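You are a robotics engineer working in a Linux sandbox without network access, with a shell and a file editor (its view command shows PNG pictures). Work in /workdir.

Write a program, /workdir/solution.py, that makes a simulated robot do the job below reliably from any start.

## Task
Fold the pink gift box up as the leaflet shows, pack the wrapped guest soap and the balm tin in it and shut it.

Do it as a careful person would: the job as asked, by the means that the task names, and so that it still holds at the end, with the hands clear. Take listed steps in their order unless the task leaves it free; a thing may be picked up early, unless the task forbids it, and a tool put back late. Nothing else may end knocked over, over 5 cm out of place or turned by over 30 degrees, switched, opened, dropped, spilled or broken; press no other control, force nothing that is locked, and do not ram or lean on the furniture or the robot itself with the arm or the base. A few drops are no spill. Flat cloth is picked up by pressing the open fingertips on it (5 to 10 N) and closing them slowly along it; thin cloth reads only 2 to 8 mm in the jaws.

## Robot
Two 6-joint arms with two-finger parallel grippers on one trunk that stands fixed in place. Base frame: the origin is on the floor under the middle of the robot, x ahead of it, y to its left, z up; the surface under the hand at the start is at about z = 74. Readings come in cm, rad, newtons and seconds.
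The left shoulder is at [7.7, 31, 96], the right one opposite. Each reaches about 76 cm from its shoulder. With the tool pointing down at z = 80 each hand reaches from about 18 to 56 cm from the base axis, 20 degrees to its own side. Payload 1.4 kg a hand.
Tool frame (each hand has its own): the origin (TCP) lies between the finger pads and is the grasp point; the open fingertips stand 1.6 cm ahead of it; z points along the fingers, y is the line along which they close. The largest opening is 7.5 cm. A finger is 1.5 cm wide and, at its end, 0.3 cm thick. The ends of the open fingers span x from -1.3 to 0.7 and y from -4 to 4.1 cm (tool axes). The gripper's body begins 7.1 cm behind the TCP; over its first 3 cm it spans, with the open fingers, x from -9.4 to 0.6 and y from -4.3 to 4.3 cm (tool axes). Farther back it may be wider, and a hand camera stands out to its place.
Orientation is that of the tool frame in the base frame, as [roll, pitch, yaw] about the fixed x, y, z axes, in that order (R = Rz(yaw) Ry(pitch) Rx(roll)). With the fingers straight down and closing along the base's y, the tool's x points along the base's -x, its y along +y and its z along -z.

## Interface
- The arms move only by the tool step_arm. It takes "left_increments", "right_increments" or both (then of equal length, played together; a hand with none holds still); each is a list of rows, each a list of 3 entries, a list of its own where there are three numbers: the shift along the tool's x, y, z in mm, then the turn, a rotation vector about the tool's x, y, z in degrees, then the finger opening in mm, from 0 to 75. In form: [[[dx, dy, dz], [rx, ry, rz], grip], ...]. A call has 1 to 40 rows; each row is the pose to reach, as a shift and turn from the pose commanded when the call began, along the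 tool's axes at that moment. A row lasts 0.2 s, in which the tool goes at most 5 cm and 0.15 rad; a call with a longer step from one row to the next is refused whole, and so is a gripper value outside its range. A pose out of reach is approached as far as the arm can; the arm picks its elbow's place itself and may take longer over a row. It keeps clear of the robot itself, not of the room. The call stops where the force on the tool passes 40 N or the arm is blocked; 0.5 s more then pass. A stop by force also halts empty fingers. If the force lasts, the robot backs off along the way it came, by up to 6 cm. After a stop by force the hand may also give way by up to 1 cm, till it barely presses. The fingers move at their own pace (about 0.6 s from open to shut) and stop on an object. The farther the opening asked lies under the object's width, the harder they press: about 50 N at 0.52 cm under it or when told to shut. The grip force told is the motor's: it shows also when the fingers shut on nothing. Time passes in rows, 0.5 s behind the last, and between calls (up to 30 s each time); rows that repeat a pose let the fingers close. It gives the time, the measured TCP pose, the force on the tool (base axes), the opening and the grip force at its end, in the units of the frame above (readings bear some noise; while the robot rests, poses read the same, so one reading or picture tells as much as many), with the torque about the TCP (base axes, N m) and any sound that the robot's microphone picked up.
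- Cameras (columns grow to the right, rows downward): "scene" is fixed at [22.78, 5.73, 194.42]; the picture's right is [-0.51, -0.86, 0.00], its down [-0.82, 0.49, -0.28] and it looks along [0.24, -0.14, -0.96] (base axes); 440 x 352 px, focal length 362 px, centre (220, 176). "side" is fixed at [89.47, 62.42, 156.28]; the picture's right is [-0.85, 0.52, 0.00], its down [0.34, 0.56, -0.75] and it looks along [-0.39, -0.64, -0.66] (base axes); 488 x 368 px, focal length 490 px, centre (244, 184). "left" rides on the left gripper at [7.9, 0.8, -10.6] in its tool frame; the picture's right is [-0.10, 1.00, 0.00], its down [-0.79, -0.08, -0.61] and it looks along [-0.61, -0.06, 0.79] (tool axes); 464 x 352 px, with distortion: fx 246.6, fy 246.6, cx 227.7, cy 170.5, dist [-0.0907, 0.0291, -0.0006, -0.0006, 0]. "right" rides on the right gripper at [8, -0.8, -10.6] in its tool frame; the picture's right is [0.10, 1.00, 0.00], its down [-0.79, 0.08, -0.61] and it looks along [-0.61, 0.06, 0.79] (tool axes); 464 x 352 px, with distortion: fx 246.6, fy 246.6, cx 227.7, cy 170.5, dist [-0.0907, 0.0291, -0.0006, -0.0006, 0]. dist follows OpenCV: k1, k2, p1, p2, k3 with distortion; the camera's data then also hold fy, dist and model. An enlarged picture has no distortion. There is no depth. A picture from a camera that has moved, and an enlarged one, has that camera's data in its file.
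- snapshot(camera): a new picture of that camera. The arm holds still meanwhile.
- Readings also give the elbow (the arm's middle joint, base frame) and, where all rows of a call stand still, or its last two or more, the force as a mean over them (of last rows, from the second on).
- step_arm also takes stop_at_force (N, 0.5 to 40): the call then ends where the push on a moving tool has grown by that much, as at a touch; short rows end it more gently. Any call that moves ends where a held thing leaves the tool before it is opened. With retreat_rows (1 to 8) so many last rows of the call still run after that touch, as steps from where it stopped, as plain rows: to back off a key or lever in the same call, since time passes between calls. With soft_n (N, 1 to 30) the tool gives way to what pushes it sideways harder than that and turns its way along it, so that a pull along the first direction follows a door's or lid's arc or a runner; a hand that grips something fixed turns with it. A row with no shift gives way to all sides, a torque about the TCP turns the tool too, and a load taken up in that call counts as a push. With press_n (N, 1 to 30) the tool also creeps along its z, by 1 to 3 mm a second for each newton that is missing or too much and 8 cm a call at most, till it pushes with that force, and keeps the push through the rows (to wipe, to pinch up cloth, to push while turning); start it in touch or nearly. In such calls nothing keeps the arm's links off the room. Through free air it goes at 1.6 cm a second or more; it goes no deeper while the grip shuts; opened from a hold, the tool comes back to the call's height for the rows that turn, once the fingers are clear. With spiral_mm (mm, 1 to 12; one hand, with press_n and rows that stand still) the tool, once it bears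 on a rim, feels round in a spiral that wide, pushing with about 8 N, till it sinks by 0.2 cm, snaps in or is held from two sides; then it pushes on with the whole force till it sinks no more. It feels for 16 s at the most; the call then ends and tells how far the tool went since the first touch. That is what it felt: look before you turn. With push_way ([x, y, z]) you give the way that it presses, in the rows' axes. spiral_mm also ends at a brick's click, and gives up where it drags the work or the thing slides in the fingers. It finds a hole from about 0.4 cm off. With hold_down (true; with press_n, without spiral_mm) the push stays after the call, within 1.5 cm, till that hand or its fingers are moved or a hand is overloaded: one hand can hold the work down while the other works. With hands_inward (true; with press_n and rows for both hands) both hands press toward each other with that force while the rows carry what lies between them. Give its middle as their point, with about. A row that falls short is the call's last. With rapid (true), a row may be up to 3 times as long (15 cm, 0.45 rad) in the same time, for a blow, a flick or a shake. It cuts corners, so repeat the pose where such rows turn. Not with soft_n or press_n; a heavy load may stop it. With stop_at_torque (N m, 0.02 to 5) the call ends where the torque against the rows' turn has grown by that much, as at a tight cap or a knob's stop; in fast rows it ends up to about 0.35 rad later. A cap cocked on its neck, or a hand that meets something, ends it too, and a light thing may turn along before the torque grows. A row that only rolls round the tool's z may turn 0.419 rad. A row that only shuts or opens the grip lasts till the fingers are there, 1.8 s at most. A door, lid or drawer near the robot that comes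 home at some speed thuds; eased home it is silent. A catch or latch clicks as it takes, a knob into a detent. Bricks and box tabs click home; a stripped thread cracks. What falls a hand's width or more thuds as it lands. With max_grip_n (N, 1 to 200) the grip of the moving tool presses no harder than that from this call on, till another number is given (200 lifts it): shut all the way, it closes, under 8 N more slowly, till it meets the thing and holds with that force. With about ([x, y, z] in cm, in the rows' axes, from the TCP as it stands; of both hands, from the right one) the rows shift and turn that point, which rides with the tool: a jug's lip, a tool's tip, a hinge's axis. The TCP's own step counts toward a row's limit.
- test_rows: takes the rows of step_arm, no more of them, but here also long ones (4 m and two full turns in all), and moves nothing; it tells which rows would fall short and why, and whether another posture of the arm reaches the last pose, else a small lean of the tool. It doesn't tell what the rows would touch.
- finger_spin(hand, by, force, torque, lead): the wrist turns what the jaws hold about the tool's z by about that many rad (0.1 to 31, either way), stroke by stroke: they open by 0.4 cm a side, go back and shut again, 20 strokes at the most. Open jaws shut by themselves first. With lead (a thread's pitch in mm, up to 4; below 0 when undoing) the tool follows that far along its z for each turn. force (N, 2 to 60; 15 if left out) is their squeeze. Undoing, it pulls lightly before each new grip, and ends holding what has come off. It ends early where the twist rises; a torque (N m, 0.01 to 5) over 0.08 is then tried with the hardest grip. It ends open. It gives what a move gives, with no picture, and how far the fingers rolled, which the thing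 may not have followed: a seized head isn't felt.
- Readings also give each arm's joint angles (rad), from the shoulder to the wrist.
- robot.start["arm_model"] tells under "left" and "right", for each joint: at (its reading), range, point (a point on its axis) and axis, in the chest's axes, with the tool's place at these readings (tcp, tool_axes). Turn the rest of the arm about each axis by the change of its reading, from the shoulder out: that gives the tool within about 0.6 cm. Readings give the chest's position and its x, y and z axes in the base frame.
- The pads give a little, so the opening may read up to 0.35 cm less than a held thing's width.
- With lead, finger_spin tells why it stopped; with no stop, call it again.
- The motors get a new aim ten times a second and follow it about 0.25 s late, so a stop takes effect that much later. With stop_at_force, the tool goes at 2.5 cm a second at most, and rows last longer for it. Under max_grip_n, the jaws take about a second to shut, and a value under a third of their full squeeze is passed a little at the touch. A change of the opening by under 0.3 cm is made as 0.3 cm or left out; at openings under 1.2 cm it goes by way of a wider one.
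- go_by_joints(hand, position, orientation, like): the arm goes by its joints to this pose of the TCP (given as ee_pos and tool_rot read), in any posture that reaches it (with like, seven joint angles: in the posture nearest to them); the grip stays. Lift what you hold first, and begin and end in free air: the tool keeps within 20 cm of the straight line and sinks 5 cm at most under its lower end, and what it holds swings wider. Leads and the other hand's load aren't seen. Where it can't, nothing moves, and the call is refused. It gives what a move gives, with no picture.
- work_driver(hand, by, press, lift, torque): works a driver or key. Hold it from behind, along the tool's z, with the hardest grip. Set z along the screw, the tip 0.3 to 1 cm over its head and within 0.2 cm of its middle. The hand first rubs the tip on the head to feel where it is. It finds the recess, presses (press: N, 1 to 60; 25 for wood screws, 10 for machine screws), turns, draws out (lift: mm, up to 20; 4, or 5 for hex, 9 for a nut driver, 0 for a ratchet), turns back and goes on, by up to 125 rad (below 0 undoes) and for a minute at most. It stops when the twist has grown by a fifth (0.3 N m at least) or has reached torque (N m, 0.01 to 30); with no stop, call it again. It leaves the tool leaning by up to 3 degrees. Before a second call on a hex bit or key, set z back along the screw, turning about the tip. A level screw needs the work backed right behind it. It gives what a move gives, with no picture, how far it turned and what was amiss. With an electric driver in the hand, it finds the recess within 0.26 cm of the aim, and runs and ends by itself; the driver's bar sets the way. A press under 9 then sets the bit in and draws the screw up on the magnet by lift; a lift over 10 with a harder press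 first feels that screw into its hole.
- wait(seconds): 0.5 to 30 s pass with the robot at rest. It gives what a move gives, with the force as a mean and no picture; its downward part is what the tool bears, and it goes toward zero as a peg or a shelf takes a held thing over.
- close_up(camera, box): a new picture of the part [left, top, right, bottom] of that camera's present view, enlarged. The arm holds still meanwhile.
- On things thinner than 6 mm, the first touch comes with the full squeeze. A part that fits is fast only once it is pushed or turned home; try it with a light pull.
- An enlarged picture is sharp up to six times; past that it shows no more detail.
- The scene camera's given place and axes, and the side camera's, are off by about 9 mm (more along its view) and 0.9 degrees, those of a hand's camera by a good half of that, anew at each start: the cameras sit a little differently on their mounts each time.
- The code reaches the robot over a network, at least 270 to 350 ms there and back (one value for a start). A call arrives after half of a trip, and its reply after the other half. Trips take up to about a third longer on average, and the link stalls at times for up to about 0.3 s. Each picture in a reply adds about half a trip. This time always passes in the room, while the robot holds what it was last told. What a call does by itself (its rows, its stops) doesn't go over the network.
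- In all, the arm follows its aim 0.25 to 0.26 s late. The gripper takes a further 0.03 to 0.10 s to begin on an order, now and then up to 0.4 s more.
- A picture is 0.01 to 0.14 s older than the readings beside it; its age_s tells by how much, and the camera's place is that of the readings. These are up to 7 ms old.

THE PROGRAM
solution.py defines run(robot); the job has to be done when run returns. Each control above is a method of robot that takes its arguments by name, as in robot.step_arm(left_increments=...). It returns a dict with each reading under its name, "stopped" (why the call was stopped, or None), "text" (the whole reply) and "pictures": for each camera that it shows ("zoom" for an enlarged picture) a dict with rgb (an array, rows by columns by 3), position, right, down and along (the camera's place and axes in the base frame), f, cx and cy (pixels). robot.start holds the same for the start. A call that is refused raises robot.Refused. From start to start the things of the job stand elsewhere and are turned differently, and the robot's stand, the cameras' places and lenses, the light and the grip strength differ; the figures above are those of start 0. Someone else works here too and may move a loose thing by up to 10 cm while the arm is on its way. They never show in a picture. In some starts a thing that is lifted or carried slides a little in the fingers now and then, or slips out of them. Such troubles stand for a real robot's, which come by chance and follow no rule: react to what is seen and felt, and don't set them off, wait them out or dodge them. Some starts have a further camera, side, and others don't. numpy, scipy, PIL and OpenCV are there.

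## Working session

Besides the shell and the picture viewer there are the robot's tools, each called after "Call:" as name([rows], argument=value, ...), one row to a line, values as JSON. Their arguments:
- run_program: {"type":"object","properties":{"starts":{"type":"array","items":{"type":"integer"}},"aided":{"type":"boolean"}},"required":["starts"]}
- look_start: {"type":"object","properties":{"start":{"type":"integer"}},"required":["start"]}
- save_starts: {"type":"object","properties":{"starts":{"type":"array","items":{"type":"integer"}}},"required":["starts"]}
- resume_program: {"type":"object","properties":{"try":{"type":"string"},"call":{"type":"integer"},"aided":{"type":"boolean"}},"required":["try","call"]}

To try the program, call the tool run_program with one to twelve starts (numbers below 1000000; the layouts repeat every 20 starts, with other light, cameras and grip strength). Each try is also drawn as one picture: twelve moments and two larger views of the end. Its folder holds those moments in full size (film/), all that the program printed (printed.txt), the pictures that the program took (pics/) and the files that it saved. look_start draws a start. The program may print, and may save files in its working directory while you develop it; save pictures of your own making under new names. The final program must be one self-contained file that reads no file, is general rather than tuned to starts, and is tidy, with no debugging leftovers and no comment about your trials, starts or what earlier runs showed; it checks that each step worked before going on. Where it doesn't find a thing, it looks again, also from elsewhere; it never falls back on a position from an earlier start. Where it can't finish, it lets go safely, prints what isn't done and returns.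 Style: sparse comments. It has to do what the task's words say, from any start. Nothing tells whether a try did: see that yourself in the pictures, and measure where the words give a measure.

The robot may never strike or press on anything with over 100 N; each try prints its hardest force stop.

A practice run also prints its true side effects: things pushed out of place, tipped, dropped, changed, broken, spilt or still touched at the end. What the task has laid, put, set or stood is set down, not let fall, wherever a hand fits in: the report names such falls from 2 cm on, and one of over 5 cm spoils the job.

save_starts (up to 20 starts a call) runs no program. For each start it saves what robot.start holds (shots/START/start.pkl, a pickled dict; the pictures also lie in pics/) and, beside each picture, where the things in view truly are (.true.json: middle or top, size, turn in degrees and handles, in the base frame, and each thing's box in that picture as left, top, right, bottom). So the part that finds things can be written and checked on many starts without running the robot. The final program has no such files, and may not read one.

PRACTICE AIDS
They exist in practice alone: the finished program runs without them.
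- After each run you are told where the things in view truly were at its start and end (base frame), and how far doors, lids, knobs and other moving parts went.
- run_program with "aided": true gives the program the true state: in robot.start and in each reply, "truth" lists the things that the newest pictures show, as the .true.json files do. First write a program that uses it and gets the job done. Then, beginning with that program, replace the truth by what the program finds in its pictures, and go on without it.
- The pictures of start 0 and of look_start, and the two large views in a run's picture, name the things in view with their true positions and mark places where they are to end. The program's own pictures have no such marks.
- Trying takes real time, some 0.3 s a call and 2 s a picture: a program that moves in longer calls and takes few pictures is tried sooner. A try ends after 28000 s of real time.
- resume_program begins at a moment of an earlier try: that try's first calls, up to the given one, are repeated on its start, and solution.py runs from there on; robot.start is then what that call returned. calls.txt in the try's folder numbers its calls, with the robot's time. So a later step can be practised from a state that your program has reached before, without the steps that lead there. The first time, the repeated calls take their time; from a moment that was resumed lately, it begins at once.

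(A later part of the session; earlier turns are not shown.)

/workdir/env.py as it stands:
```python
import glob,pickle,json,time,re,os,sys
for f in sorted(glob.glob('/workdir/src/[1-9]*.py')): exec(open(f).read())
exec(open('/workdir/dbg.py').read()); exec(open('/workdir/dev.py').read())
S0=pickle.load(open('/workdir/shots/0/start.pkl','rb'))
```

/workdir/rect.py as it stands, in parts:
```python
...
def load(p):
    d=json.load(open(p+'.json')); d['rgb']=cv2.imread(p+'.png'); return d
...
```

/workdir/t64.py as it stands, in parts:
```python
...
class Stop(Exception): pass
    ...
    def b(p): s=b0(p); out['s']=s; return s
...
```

```bash
cd /workdir; cat src/30_vision.py; cat src/20_box.py
```

```text
# ---------------------------------------------------------------- pictures

def sample(image, px):
    px = np.float32(px)
    return cv2.remap(image, px[..., 0], px[..., 1], cv2.INTER_LINEAR, borderMode=cv2.BORDER_REPLICATE)


def camera_pose(picture):
    R = np.array([picture['right'], picture['down'], picture['along']]).T
    return pose(Rotation.from_matrix(R).as_matrix(), picture['position'])


class View:
    """A picture with its camera's pose T, its pinkness and the parts that the robot hides."""

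    def __init__(self, picture, T):
        self.rgb, self.T = picture['rgb'], T
        self.h, self.w = self.rgb.shape[:2]
        self.f, self.dist = picture['f'], picture.get('dist')
        self.centre = np.array([picture['cx'], picture['cy']]) - 0.5
        R, G, B = cv2.split(cv2.GaussianBlur(self.rgb.astype(np.float32), (0, 0), 0.8) + 8)
        gate = np.clip((np.log(B / G) + 0.3) / 0.15, 0, 1) * np.clip((0.95 - np.log(R / G)) / 0.2, 0, 1)
        self.pink = np.maximum(R + B - 2 * G, 0) * gate
        self.card = (np.log(R / G) > 0.2) & (gate > 0.5) & (R > B) & (self.pink > 15)
        self.hidden = np.zeros((self.h, self.w), np.uint8)

    def depth(self, points):
        return (points - self.T[:3, 3]) @ self.T[:3, 2]

    def project(self, points, T=None):
        T = self.T if T is None else T
        Q = (points - T[:3, 3]) @ T[:3, :3]
        x, y = (Q[..., i] / np.maximum(Q[..., 2], 0.5) for i in (0, 1))
        if self.dist is not None:
            k1, k2, p1, p2 = self.dist[:4]
            r2 = np.minimum(x * x + y * y, 2.5)
            k = 1 + k1 * r2 + k2 * r2 * r2
            x, y = (x * k + 2 * p1 * x * y + p2 * (r2 + 2 * x * x),
                    y * k + 2 * p2 * x * y + p1 * (r2 + 2 * y * y))
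        return np.stack([x, y], -1) * self.f + self.centre

    def shows(self, points, border=3):
        px = self.project(points)
        ok = (self.depth(points) > 3) & (px > border).all(-1) & (px < np.array([self.w, self.h]) - border - 1).all(-1)
        ok[ok] = self.hidden[px[ok][:, 1].astype(int), px[ok][:, 0].astype(int)] == 0
        return ok

    def on_plane(self, px, z):
        xy = (np.asarray(px, float).reshape(-1, 2) - self.centre) / self.f
        if self.dist is not None:
            xy = cv2.undistortPoints(xy[:, None], np.eye(3), np.array(self.dist))[:, 0]
        rays = np.c_[xy, np.ones(len(xy))] @ self.T[:3, :3].T
        return self.T[:3, 3] + rays * ((z - self.T[2, 3]) / rays[:, 2])[:, None]

    def hide(self, hulls, grow=4):
        for points in hulls:
            points = points[self.depth(points) > 1.5]
            if len(points) > 2:
                hull = cv2.convexHull(np.clip(self.project(points), -5000, 5000).astype(np.int32))
                cv2.fillConvexPoly(self.hidden, hull, 1)
                cv2.polylines(self.hidden, [hull], True, 1, 2 * grow)


class TableMap:
    """A grid over the table; rows run along x and columns along y."""

    def __init__(self, cell, z=TABLE):
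        self.cell, self.origin = cell, np.array([-15.0, -85.0])
        X, Y = np.meshgrid(np.arange(-15, 100, cell), np.arange(-85, 70, cell), indexing='ij')
        self.points = np.stack([X, Y, np.full_like(X, z)], -1)

    def pixels(self, points):
        return ((np.asarray(points)[..., :2] - self.origin) / self.cell)[..., ::-1]

    def draw(self, view, image):
        return sample(image, view.project(self.points))


def find_blank(view, near=None):
    """The place of the flat blank that fits the card seen best, and how much of it shows as card."""
    grid = TableMap(0.6, TABLE + CARD)
    seen = view.shows(grid.points)
    evidence = (grid.draw(view, np.float32(view.card)) * 2 - 1) * seen
    allowed = np.ones_like(seen) if near is None else norm(grid.points[..., :2] - (near['x'], near['y']), axis=-1) < 8
    best = (-np.inf, None)
    for yaw in np.arange(-180, 180, 3) if near is None else near['yaw'] + np.arange(-10, 11, 2):
        shape = np.zeros((105, 105), np.float32)
        for corners in panel_corners({'x': 0, 'y': 0, 'yaw': yaw}):
            cv2.fillPoly(shape, [np.int32(np.round(corners[:, 1::-1] / grid.cell + 52))], 1)
        score = np.where(allowed, cv2.filter2D(evidence, -1, shape, borderType=cv2.BORDER_CONSTANT), -np.inf)
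        at = np.unravel_index(np.argmax(score), score.shape)
        if score[at] / shape.sum() > best[0]:
            best = (score[at] / shape.sum(), {'x': grid.points[at][0], 'y': grid.points[at][1], 'yaw': float(yaw)})
    return best[1], best[0]


def ray_hits(frames, eye, points):
    """The part of the way from the eye to each point at which each panel is met."""
    hits = np.full((len(frames), len(points)), np.inf)
    for i, (T, (normals, limits)) in enumerate(zip(frames, BOUNDS)):
        e, d = (eye - T[:3, 3]) @ T[:3, :3], (points - eye) @ T[:3, :3]
        t = (np.sign(e[2]) * CARD / 2 - e[2]) / np.where(abs(d[:, 2]) < 1e-9, 1e-9, d[:, 2])
        inside = ((e[:2] + t[:, None] * d[:, :2]) @ normals.T < limits + 0.03).all(1) & (t > 0)
        hits[i, inside] = t[inside]
    return hits


def place_points(frames, panel, local):
    return np.einsum('nij,nj->ni', frames[panel, :3, :3], local) + frames[panel, :3, 3]


class Rim:
    """The card's edges that a view should show, matched to the edges found up to reach pixels off."""

    def __init__(self, view, state, reach):
        self.view = view
        frames, eye = panel_frames(state), view.T[:3, 3]
        facing = np.sign(np.einsum('ij,ij->i', eye - frames[:, :3, 3], frames[:, :3, 2]))
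        local = np.c_[RIM_UV, facing[RIM_PANEL] * CARD / 2]
        P = place_points(frames, RIM_PANEL, local)
        out = np.einsum('nij,nj->ni', frames[RIM_PANEL, :3, :2], RIM_OUT)
        px = view.project(P)
        along = view.project(P + 0.05 * np.cross(frames[RIM_PANEL, :3, 2], out)) - px
        normal = np.c_[along[:, 1], -along[:, 0]] / (norm(along, axis=1)[:, None] + 1e-9)
        breadth = np.sum(normal * (view.project(P + 0.05 * out) - px), 1) * 20
        normal *= np.sign(breadth)[:, None]
        ok = view.shows(P) & (abs(breadth) * view.depth(P) > 0.15 * view.f)
        distance = norm(P - eye, axis=1)
        hits = ray_hits(frames, eye, P - 0.1 * out)
        hits[RIM_PANEL, np.arange(len(P))] = np.inf
        ok &= (hits.min(0) - 1) * distance > -0.25
        hits = ray_hits(frames, eye, P + 0.4 * out)
        hits[0, (RIM_PANEL == 0) & (abs(RIM_UV) < (5, 8.5)).all(1)] = np.inf
        ok &= (hits.min(0) - 1) * distance > 0.8
        self.panel, self.local, self.px, self.normal = RIM_PANEL[ok], local[ok], px[ok], normal[ok]
        self.seen, self.weight = self.px, np.zeros(0)
        if ok.any():
            self.match(reach)

    def match(self, reach):
        steps = np.arange(-reach - 2, reach + 3)
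        px = self.px[:, None] + steps[None, :, None] * self.normal[:, None]
        m, hidden = sample(self.view.pink, px), sample(self.view.hidden, px) > 0
        drop = m[:, 1:-3] - m[:, 3:-1] + 0.5 * (m[:, :-4] - m[:, 4:])
        drop /= 1.5 * np.maximum(m[:, :-4], m[:, 1:-3]) + 20
        drop[hidden[:, 4:] | hidden[:, :-4]] = 0
        steps = steps[2:-2]
        k = np.clip(np.argmax(drop * (1 - 0.4 * (steps / reach) ** 2), 1), 1, len(steps) - 2)
        a, b, c = (drop[np.arange(len(k)), k + j] for j in (-1, 0, 1))
        offset = steps[k] + np.clip(0.5 * (a - c) / np.minimum(a - 2 * b + c, -1e-6), -1, 1)
        self.seen = self.px + offset[:, None] * self.normal
        self.weight = np.clip((b - 0.1) / 0.25, 0, 1)

    def error(self, frames, T=None):
        px = self.view.project(place_points(frames, self.panel, self.local), T)
        return np.sum((px - self.seen) * self.normal, 1)


def robust_fit(error, weight, x, sigma, scale, rounds=2):
    """Fits x, held toward zero by sigma; returns x and its information matrix."""
    for _ in range(rounds):
        e = error(x)
        J = np.stack([(error(x + 1e-3 * s * d) - e) / (1e-3 * s) for s, d in zip(sigma, np.eye(len(x)))], 1)
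        step = np.zeros(len(x))
        for _ in range(4):
            w = weight / (1 + ((e + J @ step) / scale) ** 2) ** 2 / (2 * scale) ** 2
            H = J.T @ (J * w[:, None]) + np.diag(sigma ** -2.0)
            step = -np.linalg.solve(H, J.T @ (w * e) + x / sigma ** 2)
        x = x + step
    return x, H


def locate_camera(view, state):
    """Moves the view's camera till the box fits; returns the pose's information matrix, or None."""
    start, frames, x = view.T, panel_frames(state), np.zeros(6)
    for reach in (24, 14, 8, 4, 3):
        rim = Rim(view, state, reach)
        if len(rim.weight) < 80:
            return None
        x, H = robust_fit(lambda x: rim.error(frames, start @ nudge(x)), rim.weight, x,
                          np.repeat([1.5, 0.05], 3), reach / 3)
        view.T = start @ nudge(x)
    return H if np.mean((rim.weight > 0.3) & (abs(rim.error(frames)) < 2)) > 0.65 else None


def fingertip_ray(picture):
    """Where the one dark finger in an enlarged picture ends, on the camera's unit plane."""
    f, level = picture['f'], cv2.GaussianBlur(picture['rgb'].max(2), (0, 0), 1.0)
    quarter = len(level) // 4
    dark = level < 0.6 * np.percentile(level[-quarter:], 5) + 0.4 * np.median(level[:quarter])
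    n, labels, stats, _ = cv2.connectedComponentsWithStats(
        cv2.morphologyEx(np.uint8(dark), cv2.MORPH_OPEN, np.ones((5, 5))))
    if n < 2:
        return None
    rows, cols = np.nonzero(labels == 1 + np.argmax(stats[1:, 4]))
    end = rows < rows.min() + 0.01 * f
    return np.array([cols[end].mean() + 0.5 - picture['cx'], rows[end].mean() - 0.006 * f + 0.5 - picture['cy']]) / f


def disc(radius):
    return cv2.getStructuringElement(cv2.MORPH_ELLIPSE, (2 * radius + 1, 2 * radius + 1))


def filled_hull(mask):
    return cv2.fillConvexPoly(np.zeros(mask.shape, np.uint8), cv2.convexHull(cv2.findNonZero(np.uint8(mask))), 1)


def blobs(mask, least):
    n, labels, stats, _ = cv2.connectedComponentsWithStats(np.uint8(mask))
    return [labels == i for i in np.argsort(-stats[:, 4]) if i and stats[i, 4] >= least]


def shades(rgb):
    """Brightness, redness and blueness, as logarithms."""
    R, G, B = cv2.split(np.log(np.float32(rgb) + 8))
    return np.stack([G, R - G, B - G], -1)


class Table:
    """The table top and what stands on it besides the box. The tray and cloth lie low; anything pale may be tall."""

    def __init__(self, views, blank):
        self.grid = grid = TableMap(0.5)
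        seen, colour = np.zeros(grid.points.shape[:2], bool), np.zeros(grid.points.shape, np.float32)
        for view in views:
            shown = view.shows(grid.points)
            colour[shown] = shades(grid.draw(view, cv2.GaussianBlur(view.rgb, (0, 0), 0.7)))[shown]
            seen |= shown
        card = np.zeros(seen.shape, np.uint8)
        for corners in panel_corners(blank):
            cv2.fillPoly(card, [np.int32(np.round(grid.pixels(corners)))], 1)
        card, ring = (cv2.dilate(card, disc(radius)) > 0 for radius in (3, 24))
        seen &= ~card
        ring &= seen
        self.white = np.median(colour[ring & (colour[..., 0] >= np.median(colour[ring, 0]))], 0)
        light, red, blue = np.moveaxis(colour - self.white, -1, 0)
        rough = cv2.morphologyEx(light, cv2.MORPH_GRADIENT, disc(1))
        bare = seen & (light > -1) & (abs(red) < 0.06 - 0.06 * light) & (abs(blue) < 0.08 - 0.2 * light) & (rough < 0.15)
        bare = cv2.morphologyEx(np.uint8(bare), cv2.MORPH_OPEN, disc(3)) > 0
        bare = np.any([blob for blob in blobs(bare, 100) if (blob & ring).any() and np.median(light[blob]) > -0.5], 0)
        top = filled_hull(bare | (norm(grid.points - box_axes(blank)[:3, 3], axis=-1) < 11))
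        things = cv2.morphologyEx(np.uint8(seen & ~bare) & cv2.erode(top, disc(3)), cv2.MORPH_OPEN, disc(3))
        wood = cv2.morphologyEx(np.uint8((red > 0.1) & (blue < -0.15 + 0.1 * light)) & things, cv2.MORPH_OPEN, disc(1))
        cloth = cv2.morphologyEx(np.uint8(red > 0.45) & things, cv2.MORPH_OPEN, disc(3))
        low, tall = np.zeros_like(top), np.zeros_like(top)
        trays = blobs(cv2.morphologyEx(wood & (1 - cv2.dilate(cloth, disc(4))), cv2.MORPH_CLOSE, disc(3)), 150)
        self.trays = [grid.points[filled_hull(blob) > 0].mean(0) for blob in trays]
        for blob in trays + blobs(cloth, 500):
            cv2.fillConvexPoly(low, np.int32(cv2.boxPoints(cv2.minAreaRect(cv2.findNonZero(np.uint8(blob)))) + 0.5), 1)
        for blob in blobs(cv2.morphologyEx(things & (1 - cv2.dilate(low, disc(4))), cv2.MORPH_OPEN, disc(3)), 120):
            if grid.points[blob][:, 0].mean() > blank['x'] + 20:
                tall |= cv2.dilate(filled_hull(blob), disc(1))
        self.maps = [grid.cell * (cv2.distanceTransform(1 - mask, cv2.DIST_L2, 5) - cv2.distanceTransform(mask, cv2.DIST_L2, 5))
                     for mask in (top, low, tall)]

    def outside(self, which, points):
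        """How far points lie outside the table top (0), the low things (1) or the tall ones (2)."""
        col, row = np.moveaxis(np.int32(np.clip(self.grid.pixels(points) + 0.5, 0, 1e4)), -1, 0)
        field = self.maps[which]
        return field[row.clip(0, field.shape[0] - 1), col.clip(0, field.shape[1] - 1)]

    def covers(self, view):
        """The pixels of a view that look at the things on the table."""
        px = cuboid(range(2, view.h, 4), range(2, view.w, 4), (0,))[:, 1::-1]
        points = view.on_plane(px, TABLE + 1)
        near = np.minimum(self.outside(1, points), self.outside(2, points)) < 1.5
        return cv2.resize(np.uint8(near).reshape(-1, len(range(2, view.w, 4))), (view.w, view.h)) > 0

    def gap(self, points, slack=0.0):
        """The room between points and the things on the table; the low ones count as smaller by the slack."""
        height, beside = points[..., 2] - TABLE, self.outside(1, points) + slack
        low = np.where(height < 2.4, beside, np.hypot(np.maximum(beside, 0), height - 2.4))
        return np.minimum(low, 0.93 * self.outside(2, points) + 0.37 * height)


# ---------------------------------------------------------------- the box
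# Box axes: u toward the lid, v to the left, z up. A state holds the floor's
# x, y and yaw and, under each panel's name, the fold of its crease in degrees.

CARD = 0.3
SIDES = {1: 'L', -1: 'R'}
PLACE = ('x', 'y', 'yaw')


def side_of(name):
    return 1 if name[-1] == 'L' else -1


def make_panels():
    """Each panel's parent, a point on its crease, the crease's axis and its outline in the flat blank."""
    def flip(points, su, sv):
        return [(su * u, sv * v) for u, v in points]

    ear = [(5.95, 8.5), (5.95, 13.25), (6.4, 13.65), (10.7, 13.65), (12.15, 11.1), (12.25, 8.5)]
    wing = [(12.6, 7.7), (12.85, 8.8), (13.5, 10.1), (14.5, 11.4), (15.8, 12.55), (17.3, 13.55),
            (20.5, 13.55), (22.5, 7.7)]
    outer = [(-5.78, 8.82), (5.78, 8.82), (5.78, 15.63), (-5.78, 15.63)]
    top = [(-5.35, 15.63), (5.35, 15.63), (5.35, 16.32), (-5.35, 16.32)]
    inner = [(-5.35, 16.32), (5.35, 16.32), (5.1, 23.0), (-5.1, 23.0)]
    corner = [(27.4 + 2 * sin(a), 5.3 + 2 * cos(a)) for a in (0, 30, 60, 90)]
    notch = [(-12.45 + 1.05 * sin(a), 1.05 * cos(a)) for a in (0, 45, 90, 135, 180)]
    panels = {
        'floor': (None, (0, 0), (1, 0), [(-5.65, -8.82), (5.65, -8.82), (5.65, 8.82), (-5.65, 8.82)]),
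        'front': ('floor', (-5.65, 0), (0, 1), [(-5.65, -8.5), (-5.65, 8.5), (-12.45, 8.5), *notch, (-12.45, -8.5)]),
        'back': ('floor', (5.65, 0), (0, -1), [(5.65, -8.5), (5.65, 8.5), (12.45, 8.5), (12.45, -8.5)]),
        'lid': ('back', (12.45, 0), (0, -1), [(12.45, -7.75), (12.45, 7.75), (23.3, 7.75), (23.3, -7.75)]),
        'tuck': ('lid', (23.3, 0), (0, -1), [(23.3, -7.3), (23.3, 7.3), *corner, *flip(corner, 1, -1)[::-1]])}
    for k, side in SIDES.items():
        panels['front ear' + side] = ('front', (0, 8.5 * k), (k, 0), flip(ear, -1, k))
        panels['back ear' + side] = ('back', (0, 8.5 * k), (k, 0), flip(ear, 1, k))
        panels['wing' + side] = ('lid', (0, 7.7 * k), (k, 0), flip(wing, 1, k))
        panels['outer' + side] = ('floor', (0, 8.82 * k), (k, 0), flip(outer, 1, k))
        panels['top' + side] = ('outer' + side, (0, 15.63 * k), (k, 0), flip(top, 1, k))
        panels['inner' + side] = ('top' + side, (0, 16.32 * k), (k, 0), flip(inner, 1, k))
    return panels


PANELS = make_panels()
NAMES = list(PANELS)
OUTLINES = [np.c_[p[3], np.zeros(len(p[3]))] for p in PANELS.values()]


def hinge(pivot, axis):
    """The generator of turns about a line."""
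    K = np.zeros((4, 4))
    K[:3, :3], K[:3, 3] = np.cross(np.eye(3), axis), np.cross(pivot, axis)
    return K


def turned(K, angle):
    angle = np.radians(angle)[..., None, None]
    return np.eye(4) + np.sin(angle) * K + (1 - np.cos(angle)) * (K @ K)


HINGES = {name: hinge((*pivot, 0), (*axis, 0)) for name, (_, pivot, axis, _) in PANELS.items()}
SPINDLE = hinge((0, 0, 0), (0, 0, 1))


def place_of(state):
    return np.array([state[key] for key in PLACE])


def box_axes(state):
    x, y, yaw = np.broadcast_arrays(*(state[key] for key in PLACE))
    T = turned(SPINDLE, yaw)
    T[..., 0, 3], T[..., 1, 3], T[..., 2, 3] = x, y, TABLE
    return T


def panel_frames(state):
    """For each panel, the map from the flat blank to the base frame; a state of arrays gives many at once."""
    frames = {None: box_axes(state) @ shift(z=CARD / 2)}
    for name, (parent, *_) in PANELS.items():
        frames[name] = frames[parent] @ turned(HINGES[name], state.get(name, 0))
    return np.stack(np.broadcast_arrays(*(frames[name] for name in NAMES)), -3)


def panel_corners(state):
    return [apply(T, outline) for T, outline in zip(panel_frames(state), OUTLINES)]


def make_rim(spacing=0.5):
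    """Points along all outlines and slots: their panels, places and outward normals."""
    rows = []
    for i, outline in enumerate(OUTLINES):
        poly = outline[:, :2]
        after = np.roll(poly, -1, 0)
        turn = np.sign(np.sum(poly[:, 0] * after[:, 1] - poly[:, 1] * after[:, 0]))
        for a, b in zip(poly, after):
            t = (b - a) / norm(b - a)
            n = max(1, int(norm(b - a) / spacing))
            rows += [[i, *(a + (k + 0.5) / n * (b - a)), turn * t[1], -turn * t[0]] for k in range(n)]
    for u in (-2.93, 2.93):
        for v in (-8.17, 8.17):
            for du in (-0.7, -0.35, 0, 0.35, 0.7):
                rows += [[0, u + du, v + 0.23, 0, -1], [0, u + du, v - 0.23, 0, 1]]
            rows += [[0, u + 1.17, v, -1, 0], [0, u - 1.17, v, 1, 0]]
    rows = np.array(rows)
    return rows[:, 0].astype(int), rows[:, 1:3], rows[:, 3:5]


def half_planes(outline):
    hull = cv2.convexHull(np.float32(outline[:, :2]))[:, 0].astype(float)
    t = np.roll(hull, -1, 0) - hull
    n = np.c_[t[:, 1], -t[:, 0]] / norm(t, axis=1)[:, None]
    n *= np.sign(np.sum(n * (hull - hull.mean(0)), 1))[:, None]
    return n, np.sum(n * hull, 1)


RIM_PANEL, RIM_UV, RIM_OUT = make_rim()
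BOUNDS = [half_planes(outline) for outline in OUTLINES]
```

```bash
cd /workdir; cd runs/092_start34; python - <<'E'
import cv2, numpy as np, json
ims=[]
for n in ['000_scene','003_scene','048_zoom','054_zoom','057_zoom','061_zoom','071_zoom','076_zoom']:
    import glob
    f=glob.glob('pics/%s.png'%n)
    if not f: print('no',n); continue
    im=cv2.imread(f[0]); print(n, im.shape)
    ims.append(cv2.resize(im,(440,352)))
while len(ims)%4: ims.append(np.zeros_like(ims[0]))
cv2.imwrite('/workdir/v/a.png', np.vstack([np.hstack(ims[i:i+4]) for i in range(0,len(ims),4)]))
E
ls pics | sed -n 40,100p | tr '\n' ' '; head -c 1800 printed.txt; ls | grep -v -E '^(ck|obs|con)_'
```

```text
000_scene (352, 440, 3)
003_scene (352, 440, 3)
no 048_zoom
no 054_zoom
no 057_zoom
no 061_zoom
no 071_zoom
no 076_zoom
031_zoom.png 033_left.json 033_left.png 035_zoom.json 035_zoom.png 036_zoom.json 036_zoom.png 037_zoom.json 037_zoom.png 039_zoom.json 039_zoom.png 042_left.json 042_left.png 043_zoom.json 043_zoom.png 045_left.json 045_left.png 048_left.json 048_left.png 050_left.json 050_left.png 053_left.json 053_left.png 055_left.json 055_left.png 058_zoom.json 058_zoom.png 059_scene.json 059_scene.png 066_zoom.json 066_zoom.png 070_zoom.json 070_zoom.png 075_zoom.json 075_zoom.png 076_left.json 076_left.png 078_right.json 078_right.png 086_zoom.json 086_zoom.png 089_zoom.json 089_zoom.png 095_zoom.json 095_zoom.png 096_left.json 096_left.png 097_right.json 097_right.png 1005_zoom.json 1005_zoom.png 1008_zoom.json 1008_zoom.png 1009_left.json 1009_left.png 1010_right.json 1010_right.png 104_zoom.json 104_zoom.png 107_zoom.json 107_zoom.png DONE None t=2106 n=951 cpu=340 {('fold_wing', 'wingL'): 2, ('fold_wing', 'wingR'): 2}
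calls.txt
film
film.png
log.txt
pics
printed.txt
solution.py
table.pkl
trace.txt
```

```bash
cd /workdir; cd runs/092_start34; python - <<'E'
import cv2, numpy as np, json,glob
ims=[]
for n in ['000_scene','003_scene','059_scene','066_zoom','070_zoom','075_zoom','086_zoom','095_zoom']:
    f=glob.glob('pics/%s.png'%n)
    im=cv2.imread(f[0]); print(n, im.shape)
    if 'scene' in n: im=im[40:300,60:385]
    ims.append(cv2.resize(im,(440,352)))
while len(ims)%4: ims.append(np.zeros_like(ims[0]))
cv2.imwrite('/workdir/v/b.png', np.vstack([np.hstack(ims[i:i+4]) for i in range(0,len(ims),4)]))
E
cd /workdir; export OMP_NUM_THREADS=1 OPENBLAS_NUM_THREADS=1; cat t61.py; cat t64.py; python t61.py 092_start34
```

```text
000_scene (352, 440, 3)
003_scene (352, 440, 3)
059_scene (352, 440, 3)
066_zoom (352, 440, 3)
070_zoom (352, 440, 3)
075_zoom (352, 440, 3)
086_zoom (352, 440, 3)
095_zoom (352, 440, 3)
from env import *
# table maps: t61.py RUN_start ...
rows=[]
for r in sys.argv[1:]:
    d=pickle.load(open(f'runs/{r}/table.pkl','rb')); vs=[unpack_view(v) for v in d['views']]; t=Table(vs,d['blank'])
    im=t.grid.draw(vs[1],vs[1].rgb).copy(); im[~vs[1].shows(t.grid.points)]//=3
    im=cv2.resize(im,None,fx=2,fy=2)
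    for m,c in zip(t.maps,((255,255,0),(0,0,255),(0,255,255))):
        cs=cv2.findContours(np.uint8(cv2.resize(m,None,fx=2,fy=2)<0),cv2.RETR_LIST,cv2.CHAIN_APPROX_SIMPLE)[0]; cv2.drawContours(im,cs,-1,c,1)
    for co in panel_corners(d['blank']): cv2.polylines(im,[np.int32(2*t.grid.pixels(co)+.5)],True,(0,255,0),1)
    rows.append(im[::-1,::-1][20:400,60:560])
    print(r,d['blank'])
while len(rows)%3: rows.append(0*rows[0])
cv2.imwrite('v/a.png',np.vstack([np.hstack(rows[i:i+3]) for i in range(0,len(rows),3)])[...,::-1])
from env import *
os.chdir('/tmp/mock')
class Stop(Exception): pass
for ck in sys.argv[1:]:
    job=resume(FakeRobot(S0),ck); goal=np.array(STATIONS['front' if job.state['back']>50 else 'back'],float)
    b0=job.between; out={}
    def b(p): s=b0(p); out['s']=s; return s
    job.between=b
    def gf(arm,step): out[arm.name]=step
    job.go_first=job.go=gf; job.confirm=lambda:None
    def must(paths,**o): out['p']=paths
    job.must=must; t=time.time(); st=job.state; job.drag(goal); job.state=st
    P=np.array([place_of(s) for s in out['s']]); late=P-np.clip(P[:,2]-st['yaw'],-16,16)[:,None]*UP
    print(ck,' '.join('%.0f,%.0f,%.0f'%tuple(p) for p in P),job.footing(P).round(1),job.footing(late).round(1))
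    others=None
    for a,p in out['p'].items():
        oth=job.rig.other(a); r=robot_room(a,np.array([s.pose for s in p]),0,swept(oth,out['p'][oth]))
        print('   ',a.name,apply(inv(box_axes(st)),p[0].pose[:3,3])[:2].round(),r.min(1).round(1),end='')
    print(' t%.0f'%(time.time()-t))
092_start34 {'x': np.float64(32.10128992857839), 'y': np.float64(-4.182897105547816), 'yaw': np.float64(26.63702821467712)}
```

View /workdir/v/b.png

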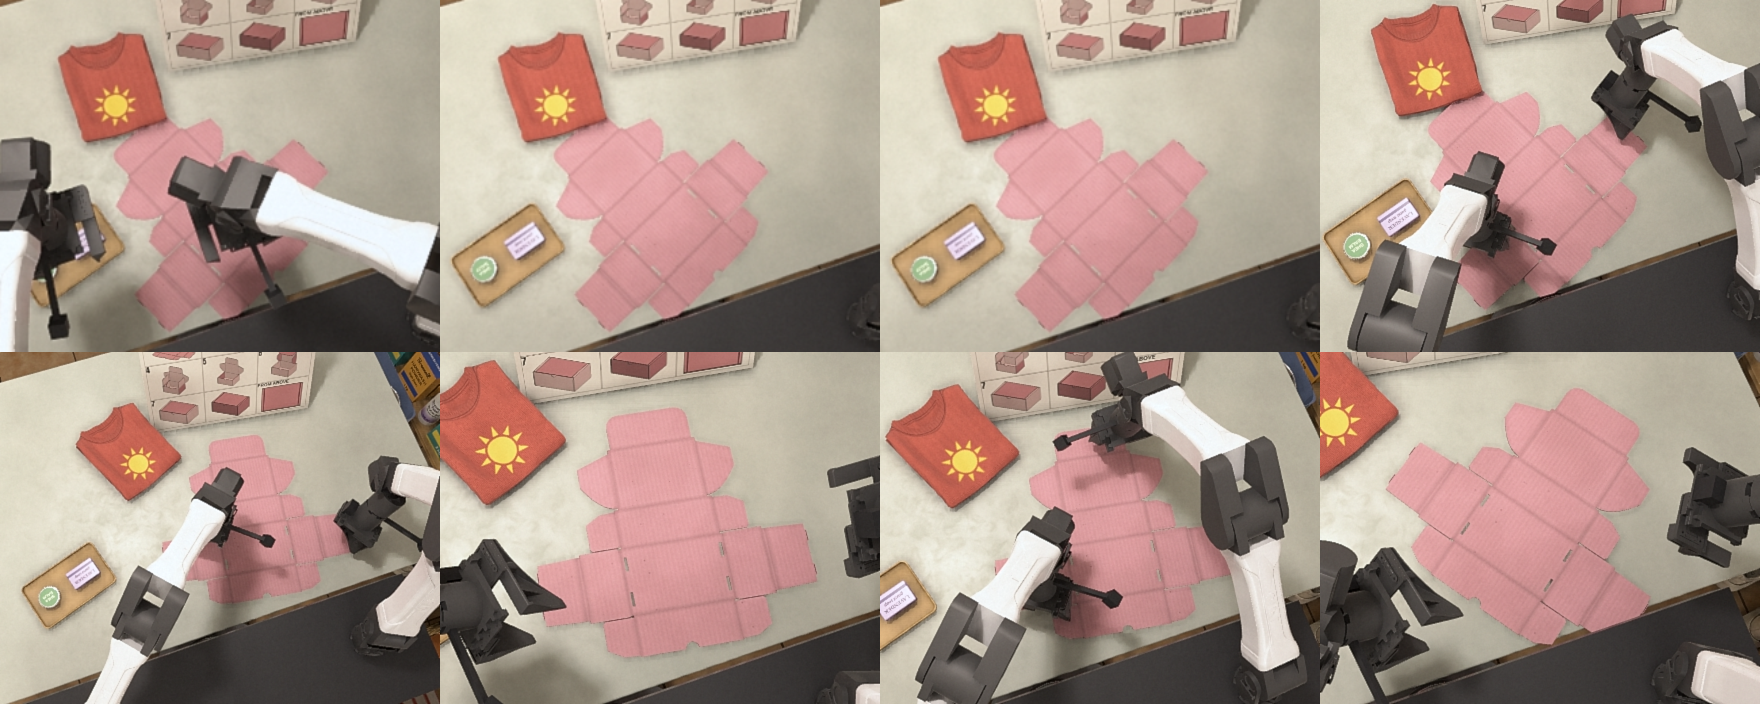

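```bash
cd /workdir; cd runs/092_start34; python - <<'E'
import cv2, numpy as np, json,glob
ims=[]
for n in ['004_zoom','058_zoom','007_right','015_right','018_right','021_right','033_left','042_left','045_left','048_left', '050_left','053_left']:
    f=glob.glob('pics/%s.png'%n)
    im=cv2.imread(f[0]); print(n, im.shape)
    ims.append(cv2.resize(im,(440,352)))
while len(ims)%4: ims.append(np.zeros_like(ims[0]))
cv2.imwrite('/workdir/v/b.png', np.vstack([np.hstack(ims[i:i+4]) for i in range(0,len(ims),4)]))
E
cd /workdir; ls shots; ls shots/14 shots/14/* | head -30
```

```text
004_zoom (352, 440, 3)
058_zoom (352, 440, 3)
007_right (352, 464, 3)
015_right (352, 464, 3)
018_right (352, 464, 3)
021_right (352, 464, 3)
033_left (352, 464, 3)
042_left (352, 464, 3)
045_left (352, 464, 3)
048_left (352, 464, 3)
050_left (352, 464, 3)
053_left (352, 464, 3)
0
1
10
11
119
12
13
139
14
15
16
17
18
19
2
20
21
23
24
25
26
27
28
3
30
31
32
35
36
37
39
4
5
59
6
7
79
8
9
99
shots/14/start.pkl

shots/14:
pics
start.pkl

shots/14/pics:
000_left.json
000_left.png
000_left.true.json
000_right.json
000_right.png
000_right.true.json
000_scene.json
000_scene.png
000_scene.true.json
000_side.json
000_side.png
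000_side.true.json
```

View /workdir/v/b.png

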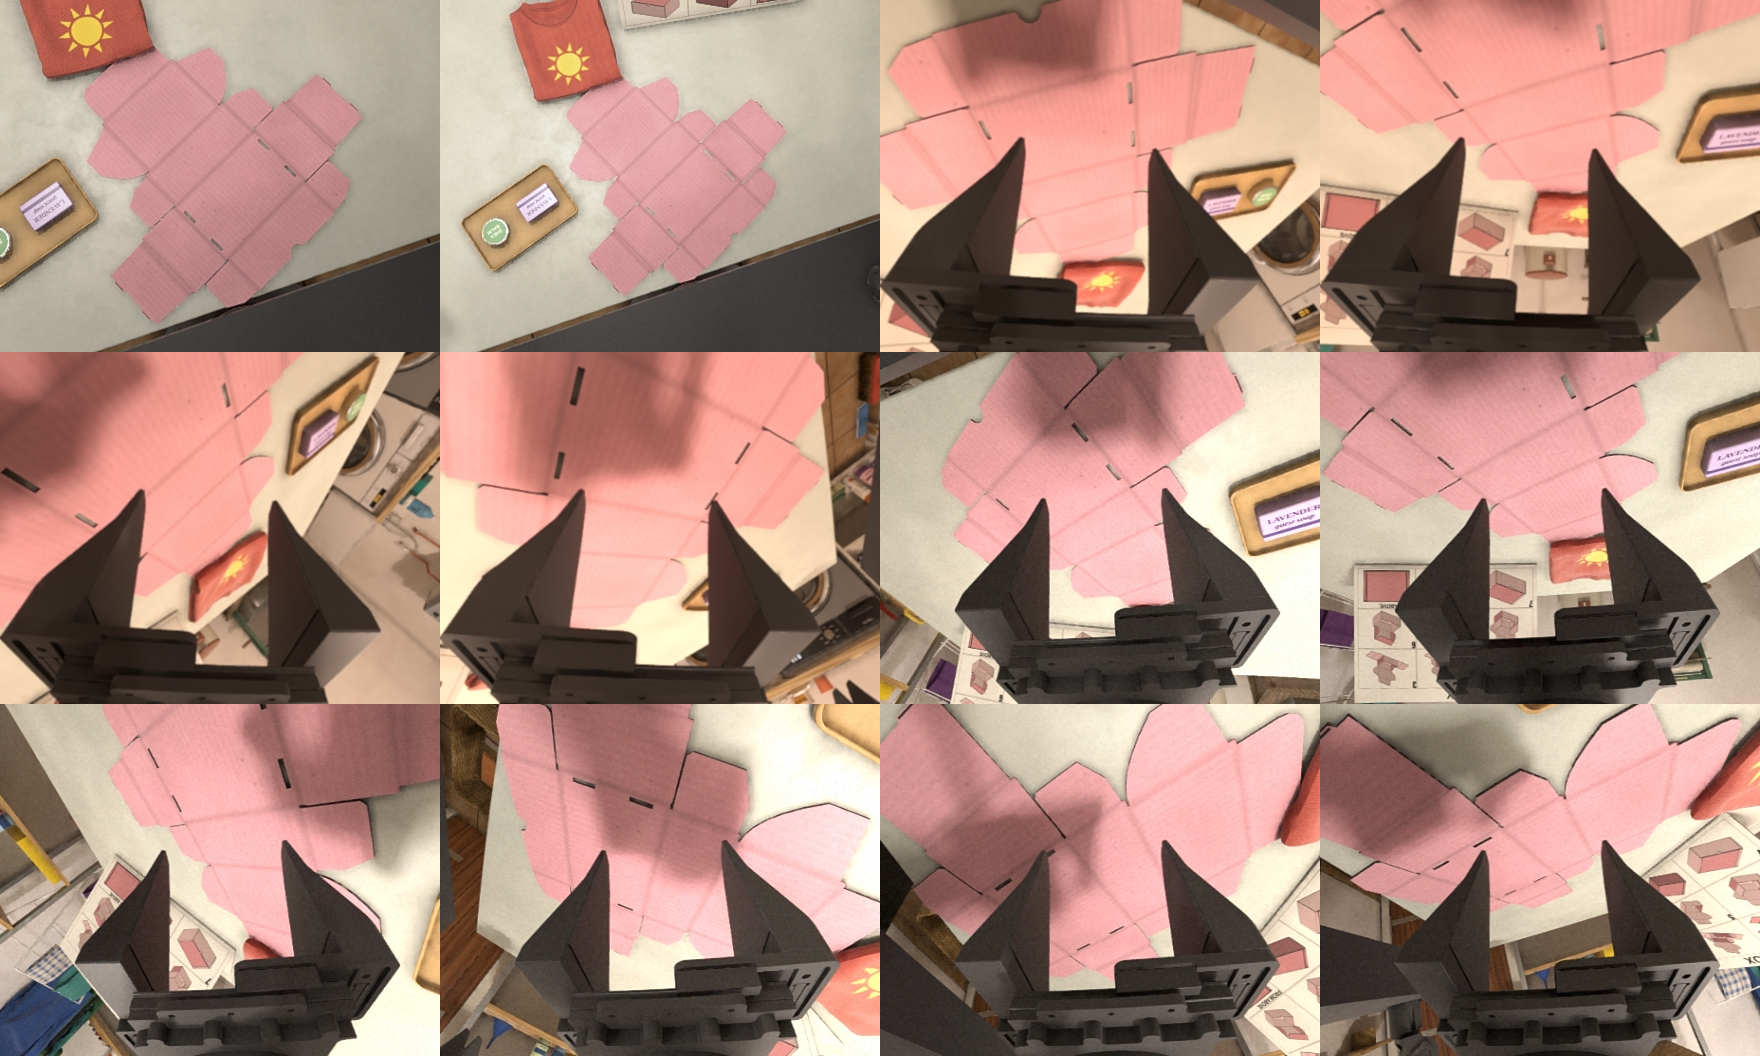

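```bash
cd /workdir; cd runs/092_start34; python - <<'E'
import cv2, numpy as np, json,glob
ims=[]
for n,b in [('004_zoom',(70,20,190,116)),('050_left',(364,0,464,160)),('053_left',(364,0,464,160)),('042_left',(220,170,340,266))]:
    im=cv2.imread('pics/%s.png'%n)[b[1]:b[3],b[0]:b[2]]
    s=400/im.shape[0]
    ims.append(cv2.resize(im,None,fx=s,fy=s,interpolation=cv2.INTER_CUBIC)[:400])
cv2.imwrite('/workdir/v/b.png', np.hstack(ims))
E
cd /workdir; python - <<'E'
import json
for c in ['scene','side']:
    d=json.load(open(f'shots/14/pics/000_{c}.true.json'))
    for t in (d if isinstance(d,list) else d.get('things',d)):
        s=json.dumps(t)
        if 'tee' in s or 'tuck' in s or 'lid' in s: print(s[:400])
E
grep -n -i "tee" runs/092_start34/*.txt | head -3; sed -n '/drag/,+25p' runs/092_start34/log.txt | head -50 | cut -c1-220
```

```text
# raise_wall back drag [  39.  -15. -100.] 
  => x=32.7 y=-17.4 yaw=-8.1 [n63 t115]
drag [  39.  -15. -100.] 
  => x=33.4 y=-18.4 yaw=-52.9 [n78 t156]
drag [  39.  -15. -100.] 
  => x=36.0 y=-15.4 yaw=-89.8 [n93 t194]
room [1.  2.1 2.  2.5] [1.2 3.4 2.  2.2] -0 -0 -0 -0 0 0 0 -0 -0 -0 -0 -0 -0 0 1 2 5 18 35 56 78 99 73 44 44 lag0.7 
  => back=44 lid=3 [n132 t280]
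# crease_wall back room [1.2 1.8 2.  0.6] [1.3 3.9 1.9 0.8] 43 59 76 90 102 116 126 137 lag0.6 142 lag0.5 147/3 147/-6 147/-15 147/-24 147/-11 147/-8 147/-8 lag0.5 150 152 153 137 109 90 90 90 lag1.1 
  => back=90 lid=-8 tuck=-1 beL=-24 beR=-24 y=-14.1 [n176 t392]
# raise_wall front drag [ 41. -16. -62.] 
  => back=81 x=40.1 y=-15.4 yaw=-63.1 [n190 t459]
room [1.6 2.5 0.4 0.9] [1.3 1.1 0.4 1. ] 0 0 0 0 1 2 1 1 1 1 1 1 1 3 4 7 15 20 32 40 67 91 69 45 45 lag1.6 
   err232  UNCLEAR0.07
  => front=45 [n238 t552]
# crease_wall front room [1.5 2.3 1.1 1.2] [1.5 1.1 1.  0.9] 45 58 76 91 102 113 125 136 lag1.0 141 lag0.8 143 144 136 98 84 84 84 lag0.9 
   err273  UNCLEAR0.08
   err280  UNCLEAR0.08
   err286  UNCLEAR0.08
  => front=84 feL=-4 feR=-4 x=41.3 y=-18.2 [n286 t646]
# fold_ear front earL carry [ 38. -21.   0.] 
  => back=78 x=38.7 y=-21.0 yaw=-0.5 [n302 t685]
room [2.8 1.4 2.  1.4] [2.3 3.5 1.1 2.7] -0 31 55 77 104 121 142 169 146 121 103 88 lag1.2 
  => feL=88 [n331 t753]
# fold_ear back earL room [1.4 2.7 0.7 0.1] [2.  1.7 1.5 0.7] -10 22 37 54 74 94 114 133 156 172 146 119 108 92 lag1.3 
  => front=83 back=76 beL=91 [n361 t829]
```

View /workdir/v/b.png

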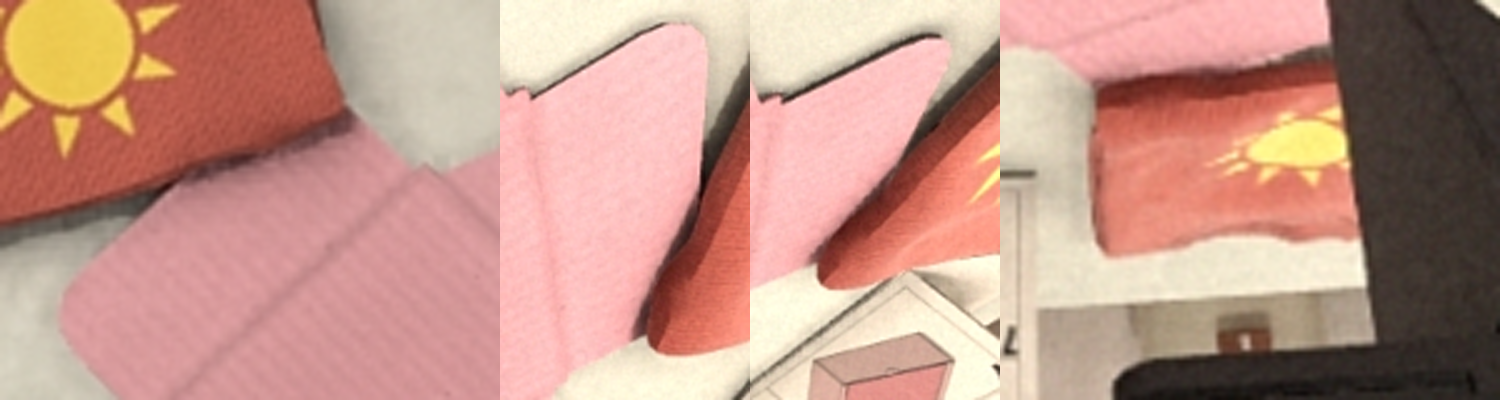

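```bash
cd /workdir; sed -n 1,110p src/60_moves.py; cat src/90_run.py
```

```text
# ---------------------------------------------------------------- the moves that fold a crease

MOMENT = {'front': 29, 'back': 29, 'lid': 26, 'tuck': 25, 'ear': 11, 'wing': 17, 'outer': 20, 'top': 18, 'inner': 18}
UPRIGHT = 89.3


def moment(name):
    """The moment in N cm that keeps a crease folding."""
    return MOMENT[name.split()[-1].rstrip('LR')]


def rest_after(angle):
    """Where a crease comes to rest that has been folded this far."""
    return np.interp(angle, (15, 26, 45, 110, 126, 142, 153, 180), (0, 6, 18, 53, 63, 79, 92, 120))


def on_panel(state, name, u, v):
    """Axes on a panel's outer face, with z pointing through the card."""
    return panel_frames(state)[NAMES.index(name)] @ shift(u, v, -CARD / 2)


def poke(state, name, uv, force=0.0, off=0.0, down=0.0):
    """A way that puts the shut fingertips on a panel's outer face, or so far off it; down bends the push downward."""
    T = on_panel(state, name, *uv)
    point, push = apply(T, (0, 0, -0.3 - off)), T[:3, 2] - down * UP
    return Way(any_turn(point), [state], 0, [(force * push / (push @ T[:3, 2]), point)])


def reloading(now, angle):
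    """The share of the full moment that it takes to bring a crease from its rest to this angle."""
    return min(1, 0.1 + (angle - now) / (15 + 0.75 * abs(now)))


def push_ways(state, name, top, course):
    """Pushes a standing flap so far and lets it come back.

    The course's rows give for an angle the spot to push on, the sway of the panel that bears the flap and the push's rise."""
    parent, pivot, axis, _ = PANELS[name]
    now, rest, course = state[name], rest_after(top), np.transpose(course)

    def way(angle, load=0.0, off=0.0):
        u, v, sway, rise = (np.interp(angle, course[0], values) for values in course[1:])
        lever = abs(axis[0] * (v - pivot[1]) - axis[1] * (u - pivot[0]))
        folds = {**state, name: angle, parent: state[parent] + load * sway}
        way = poke(folds, name, (u, side_of(name) * v), load * moment(name) / lever, off, -rise)
        if parent == 'back':
            way.states += [{**folds, 'lid': state['lid'] + 2 * (wall - folds[parent])} for wall in (state[parent], 93)]
        return way

    angles = [a for a in (0, 25, 50, 75, 100, 120, 140, 158) if now + 5 < a < top - 10] + [top]
    ways = [way(now, off=1.2), way(now)] + [way(a, reloading(now, a)) for a in angles]
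    return ways + [way(rest + t * (top - rest), t) for t in (0.6, 0.25, 0)] + [way(rest, off=1.5)]


def ear_ways(state, name):
    if 'front' in name:
        return push_ways(state, name, 163, [(0, -8.2, 12.6, 0, 0.2), (100, -8.2, 12.3, 0, 0)])
    sway = min(10, 91 - state['back'])
    return push_ways(state, name, 175, [(60, 8.6, 12.5, sway, 0.35), (90, 8.4, 12.3, sway - 2, 0), (140, 7.7, 12.3, -5, 0)])


def wing_ways(state, name):
    return push_ways(state, name, 174, [(50, 17.8, 11.8, 4, 0), (174, 17.5, 11.9, -6, 0)])


def twist_ways(state, name):
    """Pinches a wing from above and turns it part of the way; a push on it would bend the lid instead."""
    def way(angle, grip=0.0, off=0.0):
        folds = {**state, name: angle}
        T = on_panel(folds, name, 18.7 + off, 11.5 * side_of(name)) @ shift(z=CARD / 2)
        poses = [T @ pose(ry(-90) @ rz(90) @ ry(lean) @ rz(spin)) for lean in range(-60, 61, 10) for spin in (0, 180)]
        return Way(poses, [folds if grip else {**folds, name: -90}], grip, turn=0)

    now = state[name]
    ways = [way(now, 3.2, 4.5), way(now, 3.2)] + [way(a) for a in (20, 45, 65, 85, 104, 78, 52) if a > now + 5]
    return ways + [way(52, 2.4), way(52, 2.4, 4.5)]


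def wall_ways(state, name, v):
    """Pushes a raised wall over, presses it nearly flat on the floor and lets it come back."""
    now, back = state[name], name == 'back'

    def way(angle, torque=0.0, off=0.0):
        lever = np.interp(angle, (100, 130), (6.3, 7.2) if back else (4.8, 5.9))
        return poke({**state, name: angle}, name, ((5.65 + lever) * (1 if back else -1), v), torque / lever, off,
                    np.interp(angle, (125, 141), (0, 0.8)))

    over = [way(now, off=1.2), way(now)]
    over += [way(a, 0.9 * reloading(now, a) * moment(name)) for a in (60, 75, 90, 105, 118, 130) if a > now + 5]
    flat = [way(150, 100), way(156, 140), way(158, 165), way(150, 70)] if back else [way(148, 80), way(150, 100), way(146, 55)]
    return over + [way(141, 55)], flat + [way(138, 20), way(120, 9), way(100, 2), way(88), way(88, off=1.5)]


EDGES = {'front': ('front', (-12.45, 0), 180, 6.8, {}),
         'back': ('tuck', (29.4, 0), 0, 23.75, {'lid': 11, 'tuck': 4}),
         'outerL': ('innerL', (0, 23), 90, 14.2, {'topL': 7, 'innerL': 6}),
         'outerR': ('innerR', (0, -23), -90, 14.2, {'topR': 7, 'innerR': 6})}


def raise_ways(state, name, v=0.0, top=100.0):
    """Gets a finger under the edge of a flap that lies on the table, lifts the flap and lets it come back."""
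    panel, uv, outward, lever, give = EDGES[name]
    uv, weight, state = np.add(uv, (0, v)), moment(name) / lever, {**state, **dict.fromkeys(give, 0.0)}
    level = (on_panel({**state, name: 0}, panel, *uv) @ pose(rz(outward)))[:3, :3]

    def way(angle, out, tilts, inward=0.0, up=0.0, leans=(0,), rise=0.0):
        load, grip = max(0, up / weight), np.interp(angle, (20, 45), (7.2, 3.2))
        folds = {**state, name: angle, **{key: load * a for key, a in give.items()}}
        E = on_panel(folds, panel, *uv) @ pose(rz(outward))
        point = apply(E, (out, 0, 0.05)) + rise * UP
def survey(rig):
    """Calibrates the robot and maps the table; returns the blank's place and the map."""
    first = rig.look_down()
    for _ in range(4):
        rig.rest()
        blank = Calibration(rig).run()
        if blank:
            first.T = rig.scene_pose
            return blank, Table([first, rig.look_down()], blank)
        first = rig.look_down()
    raise Trouble('the flat box was not found')


def run(robot):
    rig, job = Rig(robot), None
    try:
        job = Job(rig, *survey(rig))
        job.run()
        print('The box is folded, packed and shut.')
    except (Trouble, robot.Refused) as trouble:
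        print('Not done: %s.' % trouble, 'Still to do: %s.' % (job.remaining() if job else 'everything'))
    if job:
        job.withdraw()
```

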